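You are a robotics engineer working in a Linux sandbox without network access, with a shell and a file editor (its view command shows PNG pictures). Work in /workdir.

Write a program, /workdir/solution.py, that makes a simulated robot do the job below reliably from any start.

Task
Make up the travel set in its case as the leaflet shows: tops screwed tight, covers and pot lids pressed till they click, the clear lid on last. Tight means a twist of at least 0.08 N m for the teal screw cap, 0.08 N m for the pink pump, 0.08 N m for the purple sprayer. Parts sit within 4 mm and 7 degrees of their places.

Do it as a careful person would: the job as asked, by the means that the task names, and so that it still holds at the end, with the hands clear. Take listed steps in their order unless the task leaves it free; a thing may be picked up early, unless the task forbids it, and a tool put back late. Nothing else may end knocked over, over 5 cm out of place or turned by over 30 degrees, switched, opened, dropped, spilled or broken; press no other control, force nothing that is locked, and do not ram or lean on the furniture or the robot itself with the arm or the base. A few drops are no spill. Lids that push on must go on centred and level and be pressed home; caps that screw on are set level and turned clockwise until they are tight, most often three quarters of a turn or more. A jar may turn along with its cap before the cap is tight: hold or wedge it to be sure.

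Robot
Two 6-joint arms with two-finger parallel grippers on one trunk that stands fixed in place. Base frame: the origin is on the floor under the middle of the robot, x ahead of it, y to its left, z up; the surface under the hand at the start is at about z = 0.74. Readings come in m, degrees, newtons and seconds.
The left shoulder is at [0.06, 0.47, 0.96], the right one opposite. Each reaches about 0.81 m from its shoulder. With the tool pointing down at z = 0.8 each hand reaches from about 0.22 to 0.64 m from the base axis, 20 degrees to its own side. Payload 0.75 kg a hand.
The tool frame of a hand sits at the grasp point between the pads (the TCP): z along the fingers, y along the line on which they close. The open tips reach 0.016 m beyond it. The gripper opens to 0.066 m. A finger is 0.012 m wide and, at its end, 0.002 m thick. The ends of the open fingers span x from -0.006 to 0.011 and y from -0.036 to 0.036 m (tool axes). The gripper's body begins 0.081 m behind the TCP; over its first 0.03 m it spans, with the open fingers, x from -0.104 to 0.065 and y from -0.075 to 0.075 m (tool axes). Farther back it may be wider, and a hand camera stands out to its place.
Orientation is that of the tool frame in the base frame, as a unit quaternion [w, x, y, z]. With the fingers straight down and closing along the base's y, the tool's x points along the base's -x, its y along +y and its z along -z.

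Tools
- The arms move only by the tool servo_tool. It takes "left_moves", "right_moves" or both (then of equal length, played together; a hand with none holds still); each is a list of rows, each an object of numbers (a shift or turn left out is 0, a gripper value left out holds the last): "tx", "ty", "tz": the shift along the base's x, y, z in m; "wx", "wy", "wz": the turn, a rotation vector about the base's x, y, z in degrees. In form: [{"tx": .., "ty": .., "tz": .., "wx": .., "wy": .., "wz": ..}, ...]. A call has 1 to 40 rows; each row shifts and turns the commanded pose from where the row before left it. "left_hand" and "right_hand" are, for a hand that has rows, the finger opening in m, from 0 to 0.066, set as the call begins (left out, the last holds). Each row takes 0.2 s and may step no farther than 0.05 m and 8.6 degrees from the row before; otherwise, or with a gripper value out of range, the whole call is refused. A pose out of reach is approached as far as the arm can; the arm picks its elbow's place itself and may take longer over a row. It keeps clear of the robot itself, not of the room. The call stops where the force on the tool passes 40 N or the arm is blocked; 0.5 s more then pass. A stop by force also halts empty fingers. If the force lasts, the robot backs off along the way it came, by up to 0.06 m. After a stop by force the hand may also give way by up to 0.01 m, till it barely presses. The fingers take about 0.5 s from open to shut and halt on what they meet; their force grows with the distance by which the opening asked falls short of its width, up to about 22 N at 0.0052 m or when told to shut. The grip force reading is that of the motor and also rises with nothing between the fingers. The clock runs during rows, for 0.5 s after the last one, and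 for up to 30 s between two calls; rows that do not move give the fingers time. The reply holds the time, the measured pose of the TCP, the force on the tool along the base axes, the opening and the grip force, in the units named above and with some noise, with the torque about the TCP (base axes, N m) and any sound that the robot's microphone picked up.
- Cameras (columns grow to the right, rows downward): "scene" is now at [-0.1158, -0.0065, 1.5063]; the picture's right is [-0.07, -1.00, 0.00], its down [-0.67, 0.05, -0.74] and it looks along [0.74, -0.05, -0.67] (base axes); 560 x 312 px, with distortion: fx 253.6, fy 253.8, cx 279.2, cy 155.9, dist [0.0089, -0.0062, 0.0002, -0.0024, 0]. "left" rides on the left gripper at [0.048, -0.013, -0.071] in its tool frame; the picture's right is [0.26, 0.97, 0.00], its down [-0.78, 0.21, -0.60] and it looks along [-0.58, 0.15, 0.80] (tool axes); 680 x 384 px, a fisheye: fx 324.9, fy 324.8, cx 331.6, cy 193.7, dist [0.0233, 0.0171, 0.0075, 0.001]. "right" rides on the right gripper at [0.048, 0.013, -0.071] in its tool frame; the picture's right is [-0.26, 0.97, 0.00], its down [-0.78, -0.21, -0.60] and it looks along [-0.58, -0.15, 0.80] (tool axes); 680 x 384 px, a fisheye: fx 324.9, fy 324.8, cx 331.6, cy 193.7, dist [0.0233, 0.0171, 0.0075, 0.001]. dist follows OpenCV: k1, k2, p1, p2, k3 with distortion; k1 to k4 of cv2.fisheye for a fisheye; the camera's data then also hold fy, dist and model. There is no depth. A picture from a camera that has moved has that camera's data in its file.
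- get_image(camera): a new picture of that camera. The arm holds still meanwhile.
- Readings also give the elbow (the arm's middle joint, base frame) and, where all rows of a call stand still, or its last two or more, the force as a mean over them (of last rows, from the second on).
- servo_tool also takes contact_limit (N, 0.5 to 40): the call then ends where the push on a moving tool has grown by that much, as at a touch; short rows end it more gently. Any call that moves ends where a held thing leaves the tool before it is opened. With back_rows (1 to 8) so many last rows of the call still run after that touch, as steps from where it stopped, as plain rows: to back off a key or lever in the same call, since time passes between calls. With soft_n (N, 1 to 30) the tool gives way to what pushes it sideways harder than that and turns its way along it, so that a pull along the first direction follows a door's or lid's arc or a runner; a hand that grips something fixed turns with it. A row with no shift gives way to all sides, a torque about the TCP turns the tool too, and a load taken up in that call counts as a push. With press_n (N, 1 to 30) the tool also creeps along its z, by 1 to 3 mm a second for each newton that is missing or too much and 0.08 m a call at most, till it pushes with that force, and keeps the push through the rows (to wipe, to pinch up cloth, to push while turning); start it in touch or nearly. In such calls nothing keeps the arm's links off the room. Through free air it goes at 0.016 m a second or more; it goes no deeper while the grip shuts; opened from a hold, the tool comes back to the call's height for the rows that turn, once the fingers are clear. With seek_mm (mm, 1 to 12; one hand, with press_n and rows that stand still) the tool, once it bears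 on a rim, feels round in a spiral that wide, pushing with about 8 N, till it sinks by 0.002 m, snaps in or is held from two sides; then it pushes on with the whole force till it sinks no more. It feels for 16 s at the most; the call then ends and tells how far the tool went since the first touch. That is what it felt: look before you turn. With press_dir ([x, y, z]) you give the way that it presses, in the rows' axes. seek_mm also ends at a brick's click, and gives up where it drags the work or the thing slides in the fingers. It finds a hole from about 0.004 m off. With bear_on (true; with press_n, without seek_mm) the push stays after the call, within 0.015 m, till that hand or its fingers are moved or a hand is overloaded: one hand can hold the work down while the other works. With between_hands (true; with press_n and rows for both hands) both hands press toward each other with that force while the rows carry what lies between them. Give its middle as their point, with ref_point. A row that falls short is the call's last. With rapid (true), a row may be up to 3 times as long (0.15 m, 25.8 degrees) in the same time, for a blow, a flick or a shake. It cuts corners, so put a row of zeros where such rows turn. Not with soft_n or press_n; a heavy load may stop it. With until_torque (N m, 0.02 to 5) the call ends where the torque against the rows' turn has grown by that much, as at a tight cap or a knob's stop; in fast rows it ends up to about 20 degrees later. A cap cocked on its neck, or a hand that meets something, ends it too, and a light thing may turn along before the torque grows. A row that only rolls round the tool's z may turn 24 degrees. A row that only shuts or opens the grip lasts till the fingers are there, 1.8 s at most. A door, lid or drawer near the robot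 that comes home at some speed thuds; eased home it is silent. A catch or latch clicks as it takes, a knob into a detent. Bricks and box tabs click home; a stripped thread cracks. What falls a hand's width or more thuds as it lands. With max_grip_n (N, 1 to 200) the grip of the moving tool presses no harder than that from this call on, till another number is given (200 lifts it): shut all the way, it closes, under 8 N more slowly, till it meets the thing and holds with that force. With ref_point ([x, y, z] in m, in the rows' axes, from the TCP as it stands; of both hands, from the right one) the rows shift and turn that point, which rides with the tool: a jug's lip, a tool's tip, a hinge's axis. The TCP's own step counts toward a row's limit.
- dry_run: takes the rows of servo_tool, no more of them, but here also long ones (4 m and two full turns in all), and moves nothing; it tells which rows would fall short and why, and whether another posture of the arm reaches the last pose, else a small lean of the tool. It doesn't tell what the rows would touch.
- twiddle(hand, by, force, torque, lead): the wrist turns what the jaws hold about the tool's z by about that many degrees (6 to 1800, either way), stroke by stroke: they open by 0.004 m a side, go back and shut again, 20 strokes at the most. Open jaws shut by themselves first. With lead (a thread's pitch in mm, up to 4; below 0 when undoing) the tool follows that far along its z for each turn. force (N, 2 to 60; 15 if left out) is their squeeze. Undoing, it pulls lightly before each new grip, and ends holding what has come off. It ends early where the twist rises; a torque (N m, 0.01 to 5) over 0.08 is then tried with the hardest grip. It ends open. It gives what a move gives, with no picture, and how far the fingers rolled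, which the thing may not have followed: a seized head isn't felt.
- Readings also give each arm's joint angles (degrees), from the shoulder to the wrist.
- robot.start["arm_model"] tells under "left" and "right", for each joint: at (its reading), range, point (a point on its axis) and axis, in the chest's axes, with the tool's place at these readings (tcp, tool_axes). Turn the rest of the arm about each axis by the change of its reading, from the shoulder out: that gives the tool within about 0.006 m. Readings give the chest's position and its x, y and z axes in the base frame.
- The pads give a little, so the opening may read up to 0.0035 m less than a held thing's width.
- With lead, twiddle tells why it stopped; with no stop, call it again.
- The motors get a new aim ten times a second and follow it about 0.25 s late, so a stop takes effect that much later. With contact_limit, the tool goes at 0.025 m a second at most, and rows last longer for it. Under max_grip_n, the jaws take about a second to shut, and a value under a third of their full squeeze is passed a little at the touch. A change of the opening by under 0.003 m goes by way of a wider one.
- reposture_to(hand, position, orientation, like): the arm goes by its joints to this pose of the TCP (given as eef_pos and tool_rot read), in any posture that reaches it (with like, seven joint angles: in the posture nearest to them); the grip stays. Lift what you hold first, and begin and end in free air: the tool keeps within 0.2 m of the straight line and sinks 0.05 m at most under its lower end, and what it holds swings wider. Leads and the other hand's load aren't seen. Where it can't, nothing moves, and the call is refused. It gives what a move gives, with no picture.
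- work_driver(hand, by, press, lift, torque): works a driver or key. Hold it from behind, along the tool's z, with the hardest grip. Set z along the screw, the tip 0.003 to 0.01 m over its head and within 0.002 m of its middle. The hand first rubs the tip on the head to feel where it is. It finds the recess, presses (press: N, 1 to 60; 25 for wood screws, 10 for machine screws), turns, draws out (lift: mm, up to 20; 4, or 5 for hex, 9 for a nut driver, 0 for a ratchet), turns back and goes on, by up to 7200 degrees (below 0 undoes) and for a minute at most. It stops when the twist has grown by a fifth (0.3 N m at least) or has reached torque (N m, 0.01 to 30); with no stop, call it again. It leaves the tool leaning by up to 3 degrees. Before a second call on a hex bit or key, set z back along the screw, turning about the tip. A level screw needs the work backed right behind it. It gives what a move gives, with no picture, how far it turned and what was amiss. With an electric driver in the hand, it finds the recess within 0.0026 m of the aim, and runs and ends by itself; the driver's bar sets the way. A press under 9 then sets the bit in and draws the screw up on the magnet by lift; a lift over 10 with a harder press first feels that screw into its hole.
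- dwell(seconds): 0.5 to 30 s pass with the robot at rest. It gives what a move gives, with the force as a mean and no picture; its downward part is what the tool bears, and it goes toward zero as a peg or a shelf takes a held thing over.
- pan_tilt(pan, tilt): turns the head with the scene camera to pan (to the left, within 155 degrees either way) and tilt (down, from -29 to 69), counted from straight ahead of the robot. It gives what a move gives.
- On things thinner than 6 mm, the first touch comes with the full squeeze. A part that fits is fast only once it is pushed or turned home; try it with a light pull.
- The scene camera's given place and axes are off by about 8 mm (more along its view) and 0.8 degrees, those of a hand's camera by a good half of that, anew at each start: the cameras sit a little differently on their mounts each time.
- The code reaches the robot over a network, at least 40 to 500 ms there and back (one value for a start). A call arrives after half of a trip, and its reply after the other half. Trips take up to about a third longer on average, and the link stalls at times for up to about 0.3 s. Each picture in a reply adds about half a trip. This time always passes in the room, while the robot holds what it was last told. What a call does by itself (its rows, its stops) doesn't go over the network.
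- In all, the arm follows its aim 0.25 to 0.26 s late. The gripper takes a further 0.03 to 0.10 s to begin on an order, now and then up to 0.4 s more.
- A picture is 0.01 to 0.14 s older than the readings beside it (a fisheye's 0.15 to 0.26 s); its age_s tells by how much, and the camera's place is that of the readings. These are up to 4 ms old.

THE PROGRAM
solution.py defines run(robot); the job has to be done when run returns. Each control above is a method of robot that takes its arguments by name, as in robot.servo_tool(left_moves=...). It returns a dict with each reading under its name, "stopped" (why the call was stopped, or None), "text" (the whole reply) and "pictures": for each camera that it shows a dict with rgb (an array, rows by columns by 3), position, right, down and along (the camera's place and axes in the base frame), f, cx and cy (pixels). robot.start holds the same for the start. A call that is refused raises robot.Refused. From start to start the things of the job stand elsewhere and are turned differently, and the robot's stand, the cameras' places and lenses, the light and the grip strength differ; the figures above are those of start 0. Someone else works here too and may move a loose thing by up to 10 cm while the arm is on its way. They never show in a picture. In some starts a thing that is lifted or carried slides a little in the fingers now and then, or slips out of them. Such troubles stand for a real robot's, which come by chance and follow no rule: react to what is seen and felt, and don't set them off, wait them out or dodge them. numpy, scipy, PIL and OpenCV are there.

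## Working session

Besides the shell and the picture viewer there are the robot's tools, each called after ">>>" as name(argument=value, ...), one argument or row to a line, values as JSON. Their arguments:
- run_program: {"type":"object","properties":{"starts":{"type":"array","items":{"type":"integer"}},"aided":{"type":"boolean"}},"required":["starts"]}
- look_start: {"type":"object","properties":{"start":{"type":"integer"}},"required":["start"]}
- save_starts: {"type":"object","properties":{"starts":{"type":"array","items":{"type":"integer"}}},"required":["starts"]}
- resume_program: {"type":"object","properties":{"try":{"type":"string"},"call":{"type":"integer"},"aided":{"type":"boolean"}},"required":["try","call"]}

Start 0 reads:
time_s: 0.0
left_eef_pos: [0.3228, 0.1444, 1.0322]
left_tool_rot: [-0.007, 0.002, 1.0, 0.009]
left_ft_force: [0.3, -0.7, 0.7]
left_torque: [0.03, 0.01, 0.01]
left_grip_width: 0.0659
left_finger_force: 0.0
left_joint angles: [51.1, 12.5, 0.0, 79.0, 0.0, 89.7, 50.9]
left_elbow: [0.1353, 0.3735, 1.2405]
right_eef_pos: [0.3349, -0.1103, 0.9893]
right_tool_rot: [-0.007, -0.003, 1.0, -0.009]
right_ft_force: [-0.8, 0.5, 0.0]
right_torque: [0.0, 0.0, 0.01]
right_grip_width: 0.0661
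right_finger_force: 0.1
right_joint angles: [52.6, 20.1, 0.0, 76.1, 0.0, 85.1, 52.3]
right_elbow: [0.156, -0.3438, 1.2212]
chest position: [0.0002, 0.0001, 0.9599]
chest axes: [[1.0, 0.0, 0.0], [0.0, 1.0, 0.0], [0.0, 0.0, 1.0]]
head pan, tilt: [-4.1, 42.0]
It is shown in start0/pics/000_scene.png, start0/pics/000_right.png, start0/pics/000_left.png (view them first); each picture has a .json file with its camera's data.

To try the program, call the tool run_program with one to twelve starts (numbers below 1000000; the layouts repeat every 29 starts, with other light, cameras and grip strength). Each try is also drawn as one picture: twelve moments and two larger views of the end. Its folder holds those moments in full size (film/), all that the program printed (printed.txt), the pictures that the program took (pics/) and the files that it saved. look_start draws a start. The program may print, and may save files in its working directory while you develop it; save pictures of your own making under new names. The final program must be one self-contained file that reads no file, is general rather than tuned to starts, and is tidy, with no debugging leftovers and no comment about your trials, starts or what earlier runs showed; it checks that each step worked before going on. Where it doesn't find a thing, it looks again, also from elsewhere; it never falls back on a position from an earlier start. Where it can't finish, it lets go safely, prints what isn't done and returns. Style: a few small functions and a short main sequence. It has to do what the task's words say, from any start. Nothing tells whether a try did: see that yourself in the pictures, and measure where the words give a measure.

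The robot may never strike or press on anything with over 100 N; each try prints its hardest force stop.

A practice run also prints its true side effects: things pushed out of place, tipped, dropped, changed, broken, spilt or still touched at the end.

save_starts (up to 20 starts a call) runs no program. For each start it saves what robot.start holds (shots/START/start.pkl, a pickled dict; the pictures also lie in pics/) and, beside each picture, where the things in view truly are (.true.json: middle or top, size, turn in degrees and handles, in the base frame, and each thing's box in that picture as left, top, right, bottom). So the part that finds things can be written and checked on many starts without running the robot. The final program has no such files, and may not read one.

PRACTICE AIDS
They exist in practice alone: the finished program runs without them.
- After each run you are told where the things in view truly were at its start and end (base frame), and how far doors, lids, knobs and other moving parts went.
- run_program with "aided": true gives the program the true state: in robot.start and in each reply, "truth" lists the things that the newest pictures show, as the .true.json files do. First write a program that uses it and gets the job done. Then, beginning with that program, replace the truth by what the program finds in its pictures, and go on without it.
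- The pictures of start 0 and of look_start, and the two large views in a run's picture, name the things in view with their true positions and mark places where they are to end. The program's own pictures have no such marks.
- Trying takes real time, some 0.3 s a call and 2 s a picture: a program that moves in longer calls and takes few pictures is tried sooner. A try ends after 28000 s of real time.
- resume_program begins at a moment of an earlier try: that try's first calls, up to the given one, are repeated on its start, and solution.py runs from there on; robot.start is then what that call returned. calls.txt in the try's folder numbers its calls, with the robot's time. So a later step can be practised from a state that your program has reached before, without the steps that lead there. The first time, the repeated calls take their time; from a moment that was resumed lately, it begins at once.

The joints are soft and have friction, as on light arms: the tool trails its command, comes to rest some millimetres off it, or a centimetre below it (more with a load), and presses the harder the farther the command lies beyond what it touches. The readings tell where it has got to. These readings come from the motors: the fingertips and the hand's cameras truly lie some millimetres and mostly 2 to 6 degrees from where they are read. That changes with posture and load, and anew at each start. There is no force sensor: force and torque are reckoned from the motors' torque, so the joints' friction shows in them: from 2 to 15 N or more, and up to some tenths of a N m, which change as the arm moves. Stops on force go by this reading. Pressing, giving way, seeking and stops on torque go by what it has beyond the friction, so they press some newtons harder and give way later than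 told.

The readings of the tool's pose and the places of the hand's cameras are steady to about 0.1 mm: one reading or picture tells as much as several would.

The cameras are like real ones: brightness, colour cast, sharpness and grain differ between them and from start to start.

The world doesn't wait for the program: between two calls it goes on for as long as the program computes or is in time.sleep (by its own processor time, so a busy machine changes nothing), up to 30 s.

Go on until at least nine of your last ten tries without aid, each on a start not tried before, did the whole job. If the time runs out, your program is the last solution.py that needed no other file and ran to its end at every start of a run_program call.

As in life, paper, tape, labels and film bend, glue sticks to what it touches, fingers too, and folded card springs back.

```bash
cd /workdir && ls -laR . | head -50 && cat start0/pics/*.json; nproc; free -g; python3 -V
```

```text
.:
total 16
drwxr-xr-x  4 agent agent 4096 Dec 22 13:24 .
drwxr-xr-x 22 root  root  4096 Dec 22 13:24 ..
drwxr-xr-x  2 agent agent 4096 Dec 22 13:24 pics
drwxr-xr-x  3 agent agent 4096 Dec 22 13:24 start0

./pics:
total 8
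drwxr-xr-x 2 agent agent 4096 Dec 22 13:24 .
drwxr-xr-x 4 agent agent 4096 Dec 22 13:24 ..

./start0:
total 12
drwxr-xr-x 3 agent agent 4096 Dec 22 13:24 .
drwxr-xr-x 4 agent agent 4096 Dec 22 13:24 ..
drwxr-xr-x 2 agent agent 4096 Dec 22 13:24 pics

./start0/pics:
total 928
drwxr-xr-x 2 agent agent   4096 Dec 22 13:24 .
drwxr-xr-x 3 agent agent   4096 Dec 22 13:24 ..
-rw-r--r-- 1 agent agent    271 Jan  1  1970 000_left.json
-rw-r--r-- 1 agent agent 342489 Jan  1  1970 000_left.png
-rw-r--r-- 1 agent agent    275 Jan  1  1970 000_right.json
-rw-r--r-- 1 agent agent 351983 Jan  1  1970 000_right.png
-rw-r--r-- 1 agent agent    280 Jan  1  1970 000_scene.json
-rw-r--r-- 1 agent agent 232835 Jan  1  1970 000_scene.png
{"position": [0.2753, 0.1299, 1.1032], "right": [-0.2532, 0.9673, 0.0186], "down": [0.784, 0.1939, 0.5898], "along": [0.5668, 0.1639, -0.8073], "f": 324.9, "cx": 331.6, "cy": 193.7, "fy": 324.8, "dist": [0.0233, 0.0171, 0.0075, 0.001], "model": "fisheye", "age_s": 0.189}{"position": [0.2878, -0.0965, 1.0598], "right": [0.2509, 0.9678, -0.0213], "down": [0.7843, -0.1904, 0.5905], "along": [0.5673, -0.1648, -0.8068], "f": 324.9, "cx": 331.6, "cy": 193.7, "fy": 324.8, "dist": [0.0233, 0.0171, 0.0075, 0.001], "model": "fisheye", "age_s": 0.221}{"position": [-0.1158, -0.0065, 1.5063], "right": [-0.0711, -0.9975, 0.0], "down": [-0.6674, 0.0476, -0.7432], "along": [0.7413, -0.0529, -0.6691], "f": 253.6, "cx": 279.2, "cy": 155.9, "fy": 253.8, "dist": [0.0089, -0.0062, 0.0002, -0.0024, 0], "model": "radial", "age_s": 0.025}2
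               total        used        free      shared  buff/cache   available
Mem:               3           0           3           0           0           3
Swap:              0           0           0
Python 3.13.15
```

View /workdir/start0/pics/000_scene.png

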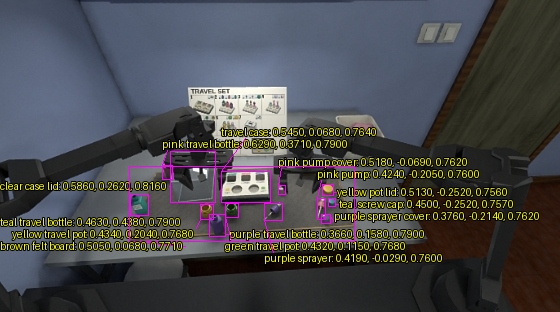

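View /workdir/start0/pics/000_right.png

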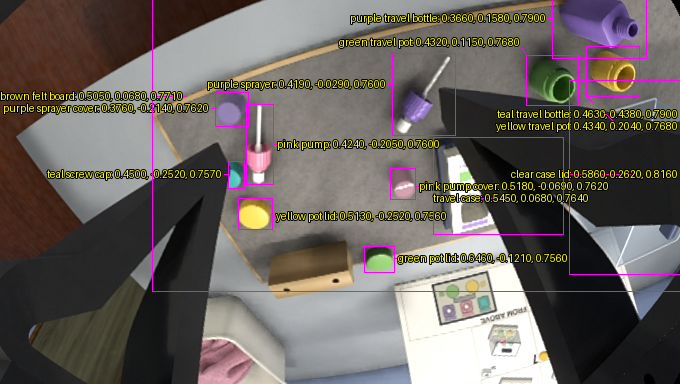

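View /workdir/start0/pics/000_left.png

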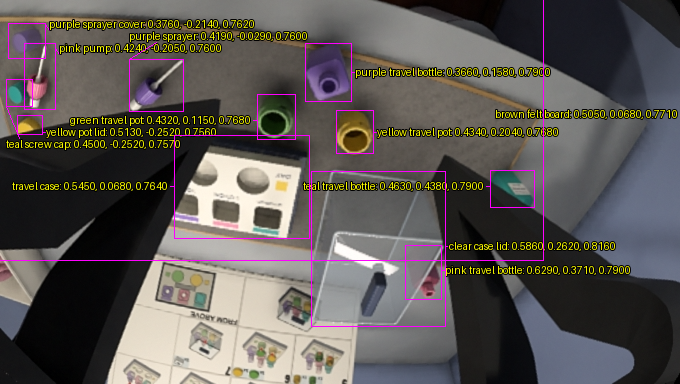

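>>> save_starts(
  starts=[0,1,2,3,4,5,6,7,8,9,10,11,12,13,14,15,16,17,18,19],
)

```text
shots/0: start.pkl, pics/000_scene.true.json, pics/000_right.true.json, pics/000_left.true.json
shots/1: start.pkl, pics/000_scene.true.json, pics/000_right.true.json, pics/000_left.true.json
shots/2: start.pkl, pics/000_scene.true.json, pics/000_right.true.json, pics/000_left.true.json
shots/3: start.pkl, pics/000_scene.true.json, pics/000_right.true.json, pics/000_left.true.json
shots/4: start.pkl, pics/000_scene.true.json, pics/000_right.true.json, pics/000_left.true.json
shots/5: start.pkl, pics/000_scene.true.json, pics/000_right.true.json, pics/000_left.true.json
shots/6: start.pkl, pics/000_scene.true.json, pics/000_right.true.json, pics/000_left.true.json
shots/7: start.pkl, pics/000_scene.true.json, pics/000_right.true.json, pics/000_left.true.json
shots/8: start.pkl, pics/000_scene.true.json, pics/000_right.true.json, pics/000_left.true.json
shots/9: start.pkl, pics/000_scene.true.json, pics/000_right.true.json, pics/000_left.true.json
shots/10: start.pkl, pics/000_scene.true.json, pics/000_right.true.json, pics/000_left.true.json
shots/11: start.pkl, pics/000_scene.true.json, pics/000_right.true.json, pics/000_left.true.json
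shots/12: start.pkl, pics/000_scene.true.json, pics/000_right.true.json, pics/000_left.true.json
shots/13: start.pkl, pics/000_scene.true.json, pics/000_right.true.json, pics/000_left.true.json
shots/14: start.pkl, pics/000_scene.true.json, pics/000_right.true.json, pics/000_left.true.json
shots/15: start.pkl, pics/000_scene.true.json, pics/000_right.true.json, pics/000_left.true.json
shots/16: start.pkl, pics/000_scene.true.json, pics/000_right.true.json, pics/000_left.true.json
shots/17: start.pkl, pics/000_scene.true.json, pics/000_right.true.json, pics/000_left.true.json
shots/18: start.pkl, pics/000_scene.true.json, pics/000_right.true.json, pics/000_left.true.json
shots/19: start.pkl, pics/000_scene.true.json, pics/000_right.true.json, pics/000_left.true.json
```

```bash
cd /workdir && ls -R shots/0; cat shots/0/pics/000_scene.true.json; echo; python3 -c "
import pickle
d=pickle.load(open('shots/0/start.pkl','rb'))
for k,v in d.items():
    if k=='pictures':
        for c,p in v.items(): print(c,{a:(b if a!='rgb' else b.shape) for a,b in p.items()})
    else: print(k,repr(v))
"; pip list 2>/dev/null
```

```text
shots/0:
pics
start.pkl

shots/0/pics:
000_left.json
000_left.png
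000_left.true.json
000_right.json
000_right.png
000_right.true.json
000_scene.json
000_scene.png
000_scene.true.json
{"time_s": 0.0, "things": [{"name": "teal travel bottle", "centre": [0.463, 0.438, 0.79], "size": [0.035, 0.035, 0.084], "yaw": -80.0, "tilt": 0, "foot_top_z": [0.748, 0.832], "box": [130, 194, 148, 215]}, {"name": "pink travel bottle", "centre": [0.629, 0.371, 0.79], "size": [0.035, 0.035, 0.084], "yaw": 167.0, "tilt": 0, "foot_top_z": [0.748, 0.832], "box": [162, 165, 172, 179]}, {"name": "purple travel bottle", "centre": [0.366, 0.158, 0.79], "size": [0.035, 0.035, 0.084], "yaw": 123.0, "tilt": 0, "foot_top_z": [0.748, 0.832], "box": [209, 214, 225, 236]}, {"name": "yellow travel pot", "centre": [0.434, 0.204, 0.768], "size": [0.039, 0.039, 0.04], "yaw": 174.0, "tilt": 0, "foot_top_z": [0.748, 0.788], "box": [200, 204, 213, 219]}, {"name": "green travel pot", "centre": [0.432, 0.115, 0.768], "size": [0.039, 0.039, 0.04], "yaw": 75.0, "tilt": 0, "foot_top_z": [0.748, 0.788], "box": [225, 203, 238, 217]}, {"name": "clear case lid", "centre": [0.586, 0.262, 0.816], "size": [0.18, 0.126, 0.136], "yaw": -177.0, "tilt": 0, "foot_top_z": [0.748, 0.884], "box": [170, 151, 215, 202]}, {"name": "teal screw cap", "centre": [0.45, -0.252, 0.757], "size": [0.026, 0.026, 0.018], "yaw": 24.0, "tilt": 0, "foot_top_z": [0.748, 0.766], "box": [328, 198, 335, 206]}, {"name": "pink pump", "centre": [0.424, -0.205, 0.76], "size": [0.026, 0.026, 0.089], "yaw": 66.0, "tilt": 88, "foot_top_z": [0.745, 0.775], "box": [317, 198, 325, 219]}, {"name": "purple sprayer", "centre": [0.419, -0.029, 0.76], "size": [0.026, 0.026, 0.089], "yaw": 45.0, "tilt": 88, "foot_top_z": [0.745, 0.775], "box": [264, 203, 282, 220]}, {"name": "pink pump cover", "centre": [0.518, -0.069, 0.762], "size":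 [0.026, 0.026, 0.028], "yaw": -24.0, "tilt": 0, "foot_top_z": [0.748, 0.776], "box": [278, 185, 285, 194]}, {"name": "purple sprayer cover", "centre": [0.376, -0.214, 0.762], "size": [0.026, 0.026, 0.028], "yaw": 103.0, "tilt": 0, "foot_top_z": [0.748, 0.776], "box": [321, 214, 330, 223]}, {"name": "yellow pot lid", "centre": [0.513, -0.252, 0.756], "size": [0.04, 0.04, 0.016], "yaw": -134.0, "tilt": 0, "foot_top_z": [0.748, 0.764], "box": [322, 184, 333, 195]}, {"name": "green pot lid", "centre": [0.646, -0.121, 0.756], "size": [0.04, 0.04, 0.016], "yaw": -42.0, "tilt": 0, "foot_top_z": [0.748, 0.764]}, {"name": "brown felt board", "centre": [0.505, 0.068, 0.771], "size": [0.76, 0.31, 0.062], "yaw": -90.0, "tilt": 0, "foot_top_z": [0.74, 0.802], "box": [129, 166, 354, 241]}, {"name": "travel case", "centre": [0.545, 0.068, 0.764], "size": [0.184, 0.13, 0.032], "yaw": -90.0, "tilt": 0, "foot_top_z": [0.748, 0.78], "box": [221, 171, 270, 202]}]}
stopped None
text 'time_s: 0.0\nleft_eef_pos: [0.3228, 0.1444, 1.0322]\nleft_tool_rot: [-0.007, 0.002, 1.0, 0.009]\nleft_ft_force: [0.3, -0.7, 0.7]\nleft_torque: [0.03, 0.01, 0.01]\nleft_grip_width: 0.0659\nleft_finger_force: 0.0\nleft_joint angles: [51.1, 12.5, 0.0, 79.0, 0.0, 89.7, 50.9]\nleft_elbow: [0.1353, 0.3735, 1.2405]\nright_eef_pos: [0.3349, -0.1103, 0.9893]\nright_tool_rot: [-0.007, -0.003, 1.0, -0.009]\nright_ft_force: [-0.8, 0.5, 0.0]\nright_torque: [0.0, 0.0, 0.01]\nright_grip_width: 0.0661\nright_finger_force: 0.1\nright_joint angles: [52.6, 20.1, 0.0, 76.1, 0.0, 85.1, 52.3]\nright_elbow: [0.156, -0.3438, 1.2212]\nchest position: [0.0002, 0.0001, 0.9599]\nchest axes: [[1.0, 0.0, 0.0], [0.0, 1.0, 0.0], [0.0, 0.0, 1.0]]\nhead pan, tilt: [-4.1, 42.0]'
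time_s 0.0
left_eef_pos [0.3228, 0.1444, 1.0322]
left_tool_rot [-0.007, 0.002, 1.0, 0.009]
left_ft_force [0.3, -0.7, 0.7]
left_torque [0.03, 0.01, 0.01]
left_grip_width 0.0659
left_finger_force 0.0
left_joint angles [51.1, 12.5, 0.0, 79.0, 0.0, 89.7, 50.9]
left_elbow [0.1353, 0.3735, 1.2405]
right_eef_pos [0.3349, -0.1103, 0.9893]
right_tool_rot [-0.007, -0.003, 1.0, -0.009]
right_ft_force [-0.8, 0.5, 0.0]
right_torque [0.0, 0.0, 0.01]
right_grip_width 0.0661
right_finger_force 0.1
right_joint angles [52.6, 20.1, 0.0, 76.1, 0.0, 85.1, 52.3]
right_elbow [0.156, -0.3438, 1.2212]
chest position [0.0002, 0.0001, 0.9599]
chest axes [[1.0, 0.0, 0.0], [0.0, 1.0, 0.0], [0.0, 0.0, 1.0]]
head pan, tilt [-4.1, 42.0]
scene {'position': array([-0.1158, -0.0065,  1.5063]), 'right': array([-0.0711, -0.9975,  0.    ]), 'down': array([-0.6674,  0.0476, -0.7432]), 'along': array([ 0.7413, -0.0529, -0.6691]), 'f': 253.6, 'cx': 279.2, 'cy': 155.9, 'fy': 253.8, 'dist': array([ 0.0089, -0.0062,  0.0002, -0.0024,  0.    ]), 'model': 'radial', 'age_s': 0.025, 'rgb': (312, 560, 3)}
right {'position': array([ 0.2878, -0.0965,  1.0598]), 'right': array([ 0.2509,  0.9678, -0.0213]), 'down': array([ 0.7843, -0.1904,  0.5905]), 'along': array([ 0.5673, -0.1648, -0.8068]), 'f': 324.9, 'cx': 331.6, 'cy': 193.7, 'fy': 324.8, 'dist': array([0.0233, 0.0171, 0.0075, 0.001 ]), 'model': 'fisheye', 'age_s': 0.221, 'rgb': (384, 680, 3)}
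left {'position': array([0.2753, 0.1299, 1.1032]), 'right': array([-0.2532,  0.9673,  0.0186]), 'down': array([0.784 , 0.1939, 0.5898]), 'along': array([ 0.5668,  0.1639, -0.8073]), 'f': 324.9, 'cx': 331.6, 'cy': 193.7, 'fy': 324.8, 'dist': array([0.0233, 0.0171, 0.0075, 0.001 ]), 'model': 'fisheye', 'age_s': 0.189, 'rgb': (384, 680, 3)}
arm_model {'left': {'at': [51.09, 12.51, 0.0, 79.03, 0.02, 89.74, 50.85], 'range': [[-175.0, 175.0], [-104.0, 70.0], [0.0, 0.0], [2.0, 178.0], [-175.0, 175.0], [-105.0, 126.0], [-175.0, 175.0]], 'point': [[0.06, 0.47, -0.0481], [0.06, 0.47, 0.0], [0.06, 0.47, 0.0], [0.1373, 0.3742, 0.28], [0.2629, 0.2186, 0.2746], [0.3257, 0.1408, 0.2719], [0.3242, 0.1426, 0.1672]], 'axis': [[0.0, 0.0, -1.0], [0.7781, 0.6281, 0.0], [0.0, 0.0, 0.0], [0.7781, 0.6281, 0.0], [-0.6279, 0.7779, 0.0268], [0.7781, 0.6281, -0.0003], [0.0142, -0.0172, 0.9998]], 'slides': [False, False, False, False, False, False, False], 'tcp': [0.3229, 0.1443, 0.0722], 'tool_axes': [[-0.9999, 0.0033, 0.0135], [0.0035, 0.9998, 0.0171], [-0.0135, 0.0172, -0.9998]]}, 'right': {'at': [52.61, 20.07, 0.0, 76.1, 0.02, 85.12, 52.3], 'range': [[-175.0, 175.0], [-104.0, 70.0], [0.0, 0.0], [2.0, 178.0], [-175.0, 175.0], [-105.0, 126.0], [-175.0, 175.0]], 'point': [[0.06, -0.47, -0.048], [0.06, -0.47, 0.0], [0.06, -0.47, 0.0], [0.1565, -0.3438, 0.2614], [0.2772, -0.1858, 0.2399], [0.3376, -0.1068, 0.2291], [0.3362, -0.1087, 0.1244]], 'axis': [[0.0, 0.0, 1.0], [-0.7945, 0.6073, 0.0], [0.0, 0.0, 0.0], [-0.7945, 0.6073, 0.0], [0.6038, 0.7899, -0.1074], [-0.7945, 0.6073, 0.0004], [-0.0139, -0.0175, -0.9997]], 'slides': [False, False, False, False, False, False, False], 'tcp': [0.3349, -0.1103, 0.0294], 'tool_axes': [[-0.9999, -0.0045, 0.0132], [-0.0047, 0.9998, -0.0175], [-0.0131, -0.0175, -0.9998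]]}}
```

>>> save_starts(
  starts=[20,21,22,23,24,25,26,27,28],
)

```text
shots/20: start.pkl, pics/000_scene.true.json, pics/000_right.true.json, pics/000_left.true.json
shots/21: start.pkl, pics/000_scene.true.json, pics/000_right.true.json, pics/000_left.true.json
shots/22: start.pkl, pics/000_scene.true.json, pics/000_right.true.json, pics/000_left.true.json
shots/23: start.pkl, pics/000_scene.true.json, pics/000_right.true.json, pics/000_left.true.json
shots/24: start.pkl, pics/000_scene.true.json, pics/000_right.true.json, pics/000_left.true.json
shots/25: start.pkl, pics/000_scene.true.json, pics/000_right.true.json, pics/000_left.true.json
shots/26: start.pkl, pics/000_scene.true.json, pics/000_right.true.json, pics/000_left.true.json
shots/27: start.pkl, pics/000_scene.true.json, pics/000_right.true.json, pics/000_left.true.json
shots/28: start.pkl, pics/000_scene.true.json, pics/000_right.true.json, pics/000_left.true.json
```

```bash
cd /workdir && mkdir -p v && python3 -c "
import numpy, scipy, cv2, PIL; print(numpy.__version__, scipy.__version__, cv2.__version__, PIL.__version__)
import pkgutil; print(sorted(m.name for m in pkgutil.iter_modules() if 'site-packages' in str(m.module_finder)))
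from PIL import Image
im=Image.open('shots/0/pics/000_scene.png').crop((110,70,390,250)).resize((1400,900),Image.LANCZOS); im.save('v/a.png')
im=Image.open('shots/0/pics/000_right.png').resize((1360,768),Image.LANCZOS); im.save('v/b.png')
im=Image.open('shots/0/pics/000_left.png').resize((1360,768),Image.LANCZOS); im.save('v/c.png')
"; which gcc g++ cc
```

```text
2.3.5 1.16.1 4.12.0 12.3.0
['OpenGL', 'PIL', 'absl', 'etils', 'fsspec', 'glfw', 'importlib_resources', 'mujoco', 'numpy', 'scipy', 'typing_extensions', 'zipp']which: no gcc in (/usr/local/sbin:/usr/local/bin:/usr/sbin:/usr/bin:/sbin:/bin)
which: no g++ in (/usr/local/sbin:/usr/local/bin:/usr/sbin:/usr/bin:/sbin:/bin)
which: no cc in (/usr/local/sbin:/usr/local/bin:/usr/sbin:/usr/bin:/sbin:/bin)
```

View /workdir/v/a.png

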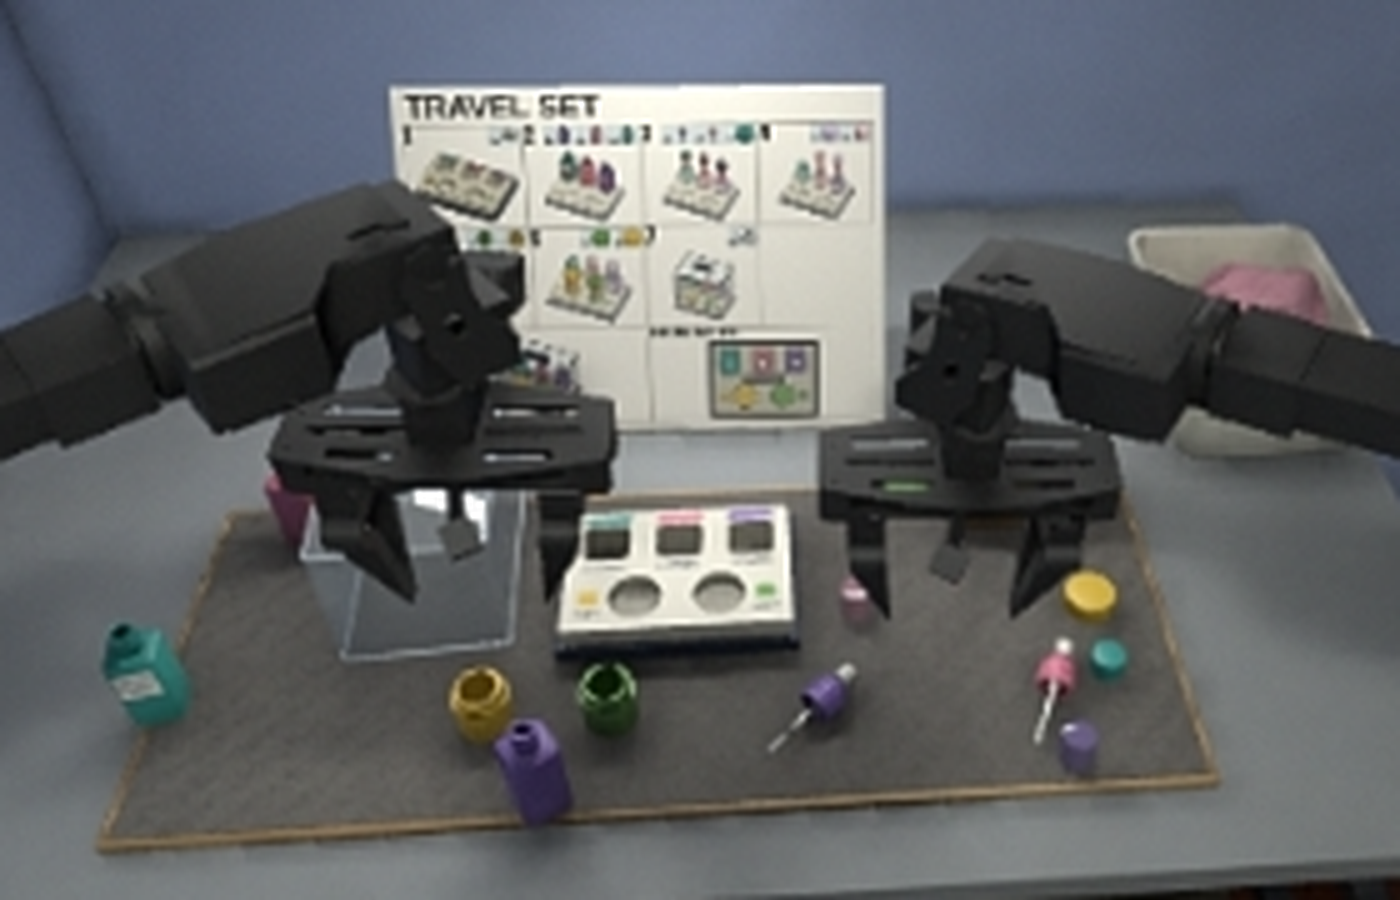

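View /workdir/v/b.png

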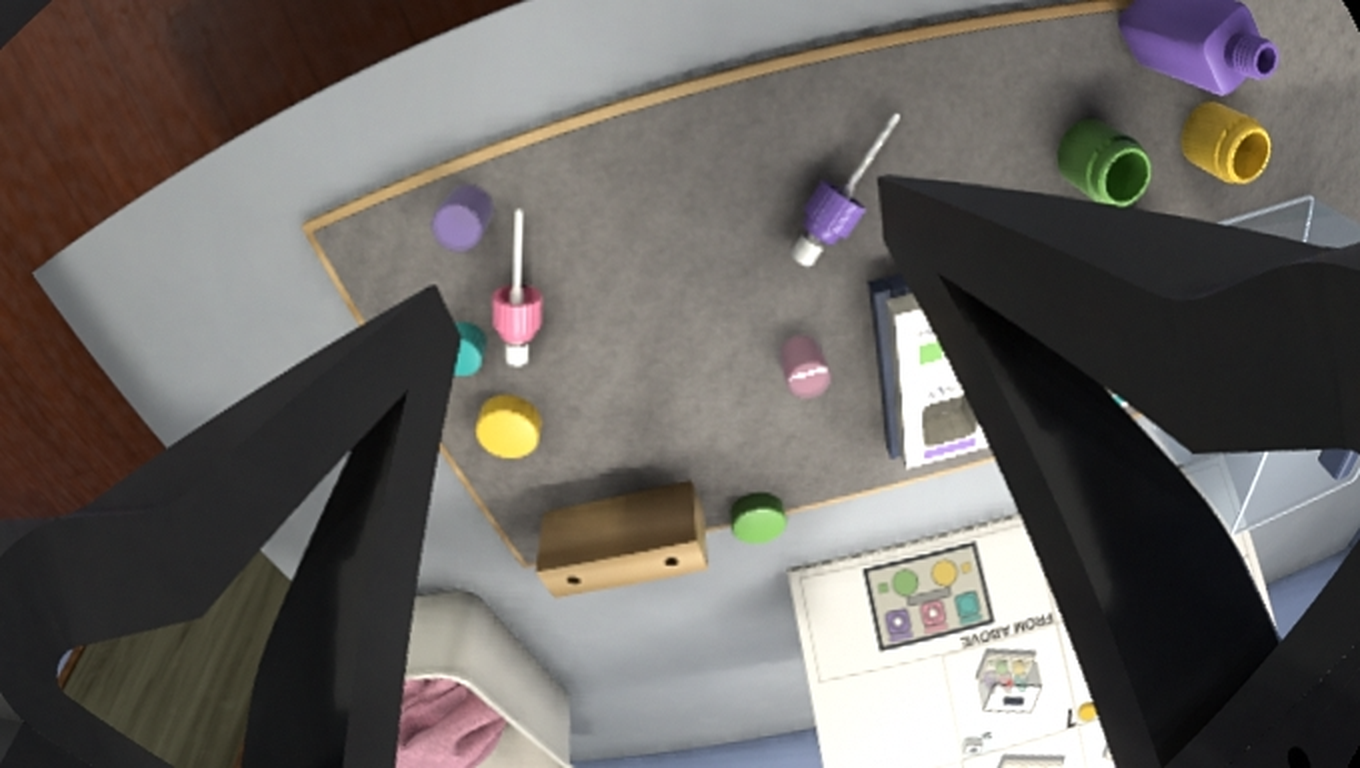

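View /workdir/v/c.png

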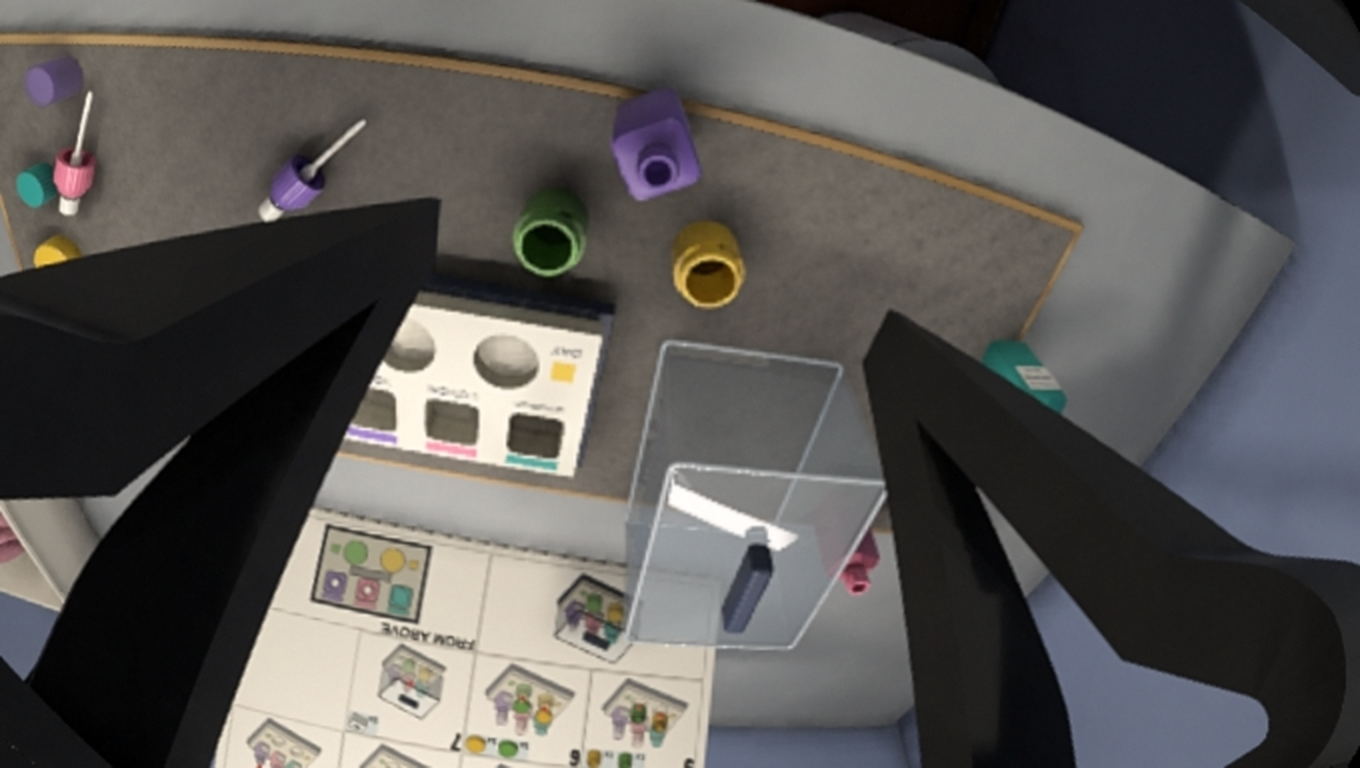

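```bash
cd /workdir && cat > tru.py <<'E'
import json,glob
def truth(s):
    T={}
    for f in sorted(glob.glob(f'shots/{s}/pics/*.true.json')):
        for t in json.load(open(f))['things']: T[t['name']]=t
    return T
E
python3 -c "
from tru import *
from PIL import Image
import collections
names=collections.Counter()
for s in range(29):
    T=truth(s)
    for n,t in T.items(): names[(n,tuple(t['size']),t['tilt'],tuple(sorted(t.keys()-{'box'})))]+=1
for k,v in sorted(names.items()): print(k,v)
for k in range(3):
    W=Image.new('RGB',(1680,1400))
    for i in range(12):
        s=k*12+i
        if s>28: break
        W.paste(Image.open(f'shots/{s}/pics/000_scene.png').crop((120,60,440,260)).resize((560,350),Image.LANCZOS),(i%3*560,i//3*350))
    W.save(f'v/all{k}.png')
"
```

```text
Traceback (most recent call last):
  File "<string>", line 8, in <module>
    for n,t in T.items(): names[(n,tuple(t['size']),t['tilt'],tuple(sorted(t.keys()-{'box'})))]+=1
                                         ~^^^^^^^^
KeyError: 'size'
```

View /workdir/v/all0.png

```text
The path /workdir/v/all0.png does not exist. Please provide a valid path.
```

```bash
cd /workdir && python3 -c "
from tru import *
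from PIL import Image
import collections
names=collections.Counter()
for s in range(29):
    T=truth(s)
    for n,t in T.items(): names[(n,tuple(t.get('size',())),t.get('tilt'))]+=1
    for n,t in T.items():
        if 'size' not in t: print(s,t)
for k,v in sorted(names.items()): print(k,v)
for k in range(3):
    W=Image.new('RGB',(1680,1400))
    for i in range(12):
        s=k*12+i
        if s>28: break
        W.paste(Image.open(f'shots/{s}/pics/000_scene.png').crop((120,60,440,260)).resize((560,350),Image.LANCZOS),(i%3*560,i//3*350))
    W.save(f'v/all{k}.png')
"
```

```text
10 {'name': 'pink t-shirt', 'centre': [0.734, -0.506, 0.781], 'corners': [[0.636, -0.434, 0.757], [0.681, -0.578, 0.75], [0.837, -0.57, 0.756], [0.791, -0.428, 0.761]], 'top_z': 0.872, 'own_corners': [[0.815, -0.51, 0.745], [0.729, -0.529, 0.746], [0.713, -0.424, 0.755], [0.792, -0.565, 0.75]], 'lies_open': 0.16, 'neck': [0.639, -0.453, 0.746], 'box': [411, 139, 441, 165]}
12 {'name': 'pink t-shirt', 'centre': [0.734, -0.506, 0.781], 'corners': [[0.636, -0.434, 0.757], [0.681, -0.578, 0.75], [0.837, -0.57, 0.756], [0.791, -0.428, 0.761]], 'top_z': 0.872, 'own_corners': [[0.815, -0.51, 0.745], [0.729, -0.529, 0.746], [0.713, -0.424, 0.755], [0.792, -0.565, 0.75]], 'lies_open': 0.16, 'neck': [0.639, -0.453, 0.746], 'box': [350, 68, 374, 88]}
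('brown felt board', (0.76, 0.31, 0.062), 0) 29
('clear case lid', (0.18, 0.126, 0.136), 0) 23
('clear case lid', (0.18, 0.126, 0.136), 3) 1
('clear case lid', (0.18, 0.126, 0.136), 4) 5
('green pot lid', (0.04, 0.04, 0.016), 0) 24
('green pot lid', (0.04, 0.04, 0.016), 13) 1
('green pot lid', (0.04, 0.04, 0.016), 14) 1
('green pot lid', (0.04, 0.04, 0.016), 18) 2
('green pot lid', (0.04, 0.04, 0.016), 23) 1
('green travel pot', (0.039, 0.039, 0.04), 0) 29
('pink pump', (0.026, 0.026, 0.089), 88) 17
('pink pump', (0.026, 0.026, 0.089), 89) 1
('pink pump', (0.026, 0.026, 0.089), 90) 5
('pink pump', (0.026, 0.026, 0.089), 105) 5
('pink pump cover', (0.026, 0.026, 0.028), 0) 20
('pink pump cover', (0.026, 0.026, 0.028), 89) 3
('pink pump cover', (0.026, 0.026, 0.028), 90) 6
('pink t-shirt', (), None) 2
('pink travel bottle', (0.035, 0.035, 0.084), 0) 26
('pink travel bottle', (0.035, 0.035, 0.084), 90) 3
('purple sprayer', (0.026, 0.026, 0.089), 88) 21
('purple sprayer', (0.026, 0.026, 0.089), 90) 3
('purple sprayer', (0.026, 0.026, 0.089), 105) 4
('purple sprayer', (0.026, 0.026, 0.089), 110) 1
('purple sprayer cover', (0.026, 0.026, 0.028), 0) 27
('purple sprayer cover', (0.026, 0.026, 0.028), 89) 1
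('purple sprayer cover', (0.026, 0.026, 0.028), 90) 1
('purple travel bottle', (0.035, 0.035, 0.084), 0) 24
('purple travel bottle', (0.035, 0.035, 0.084), 90) 5
('teal screw cap', (0.026, 0.026, 0.018), 0) 25
('teal screw cap', (0.026, 0.026, 0.018), 24) 1
('teal screw cap', (0.026, 0.026, 0.018), 89) 1
('teal screw cap', (0.026, 0.026, 0.018), 90) 1
('teal travel bottle', (0.035, 0.035, 0.084), 0) 28
('teal travel bottle', (0.035, 0.035, 0.084), 90) 1
('travel case', (0.184, 0.13, 0.032), 0) 29
('travel set leaflet', (0.42, 0.193, 0.265), 0) 7
('yellow pot lid', (0.04, 0.04, 0.016), 0) 23
('yellow pot lid', (0.04, 0.04, 0.016), 15) 1
('yellow pot lid', (0.04, 0.04, 0.016), 17) 1
('yellow pot lid', (0.04, 0.04, 0.016), 19) 1
('yellow pot lid', (0.04, 0.04, 0.016), 20) 1
('yellow pot lid', (0.04, 0.04, 0.016), 22) 2
('yellow travel pot', (0.039, 0.039, 0.04), 0) 26
('yellow travel pot', (0.039, 0.039, 0.04), 14) 1
('yellow travel pot', (0.039, 0.039, 0.04), 21) 1
('yellow travel pot', (0.039, 0.039, 0.04), 25) 1
```

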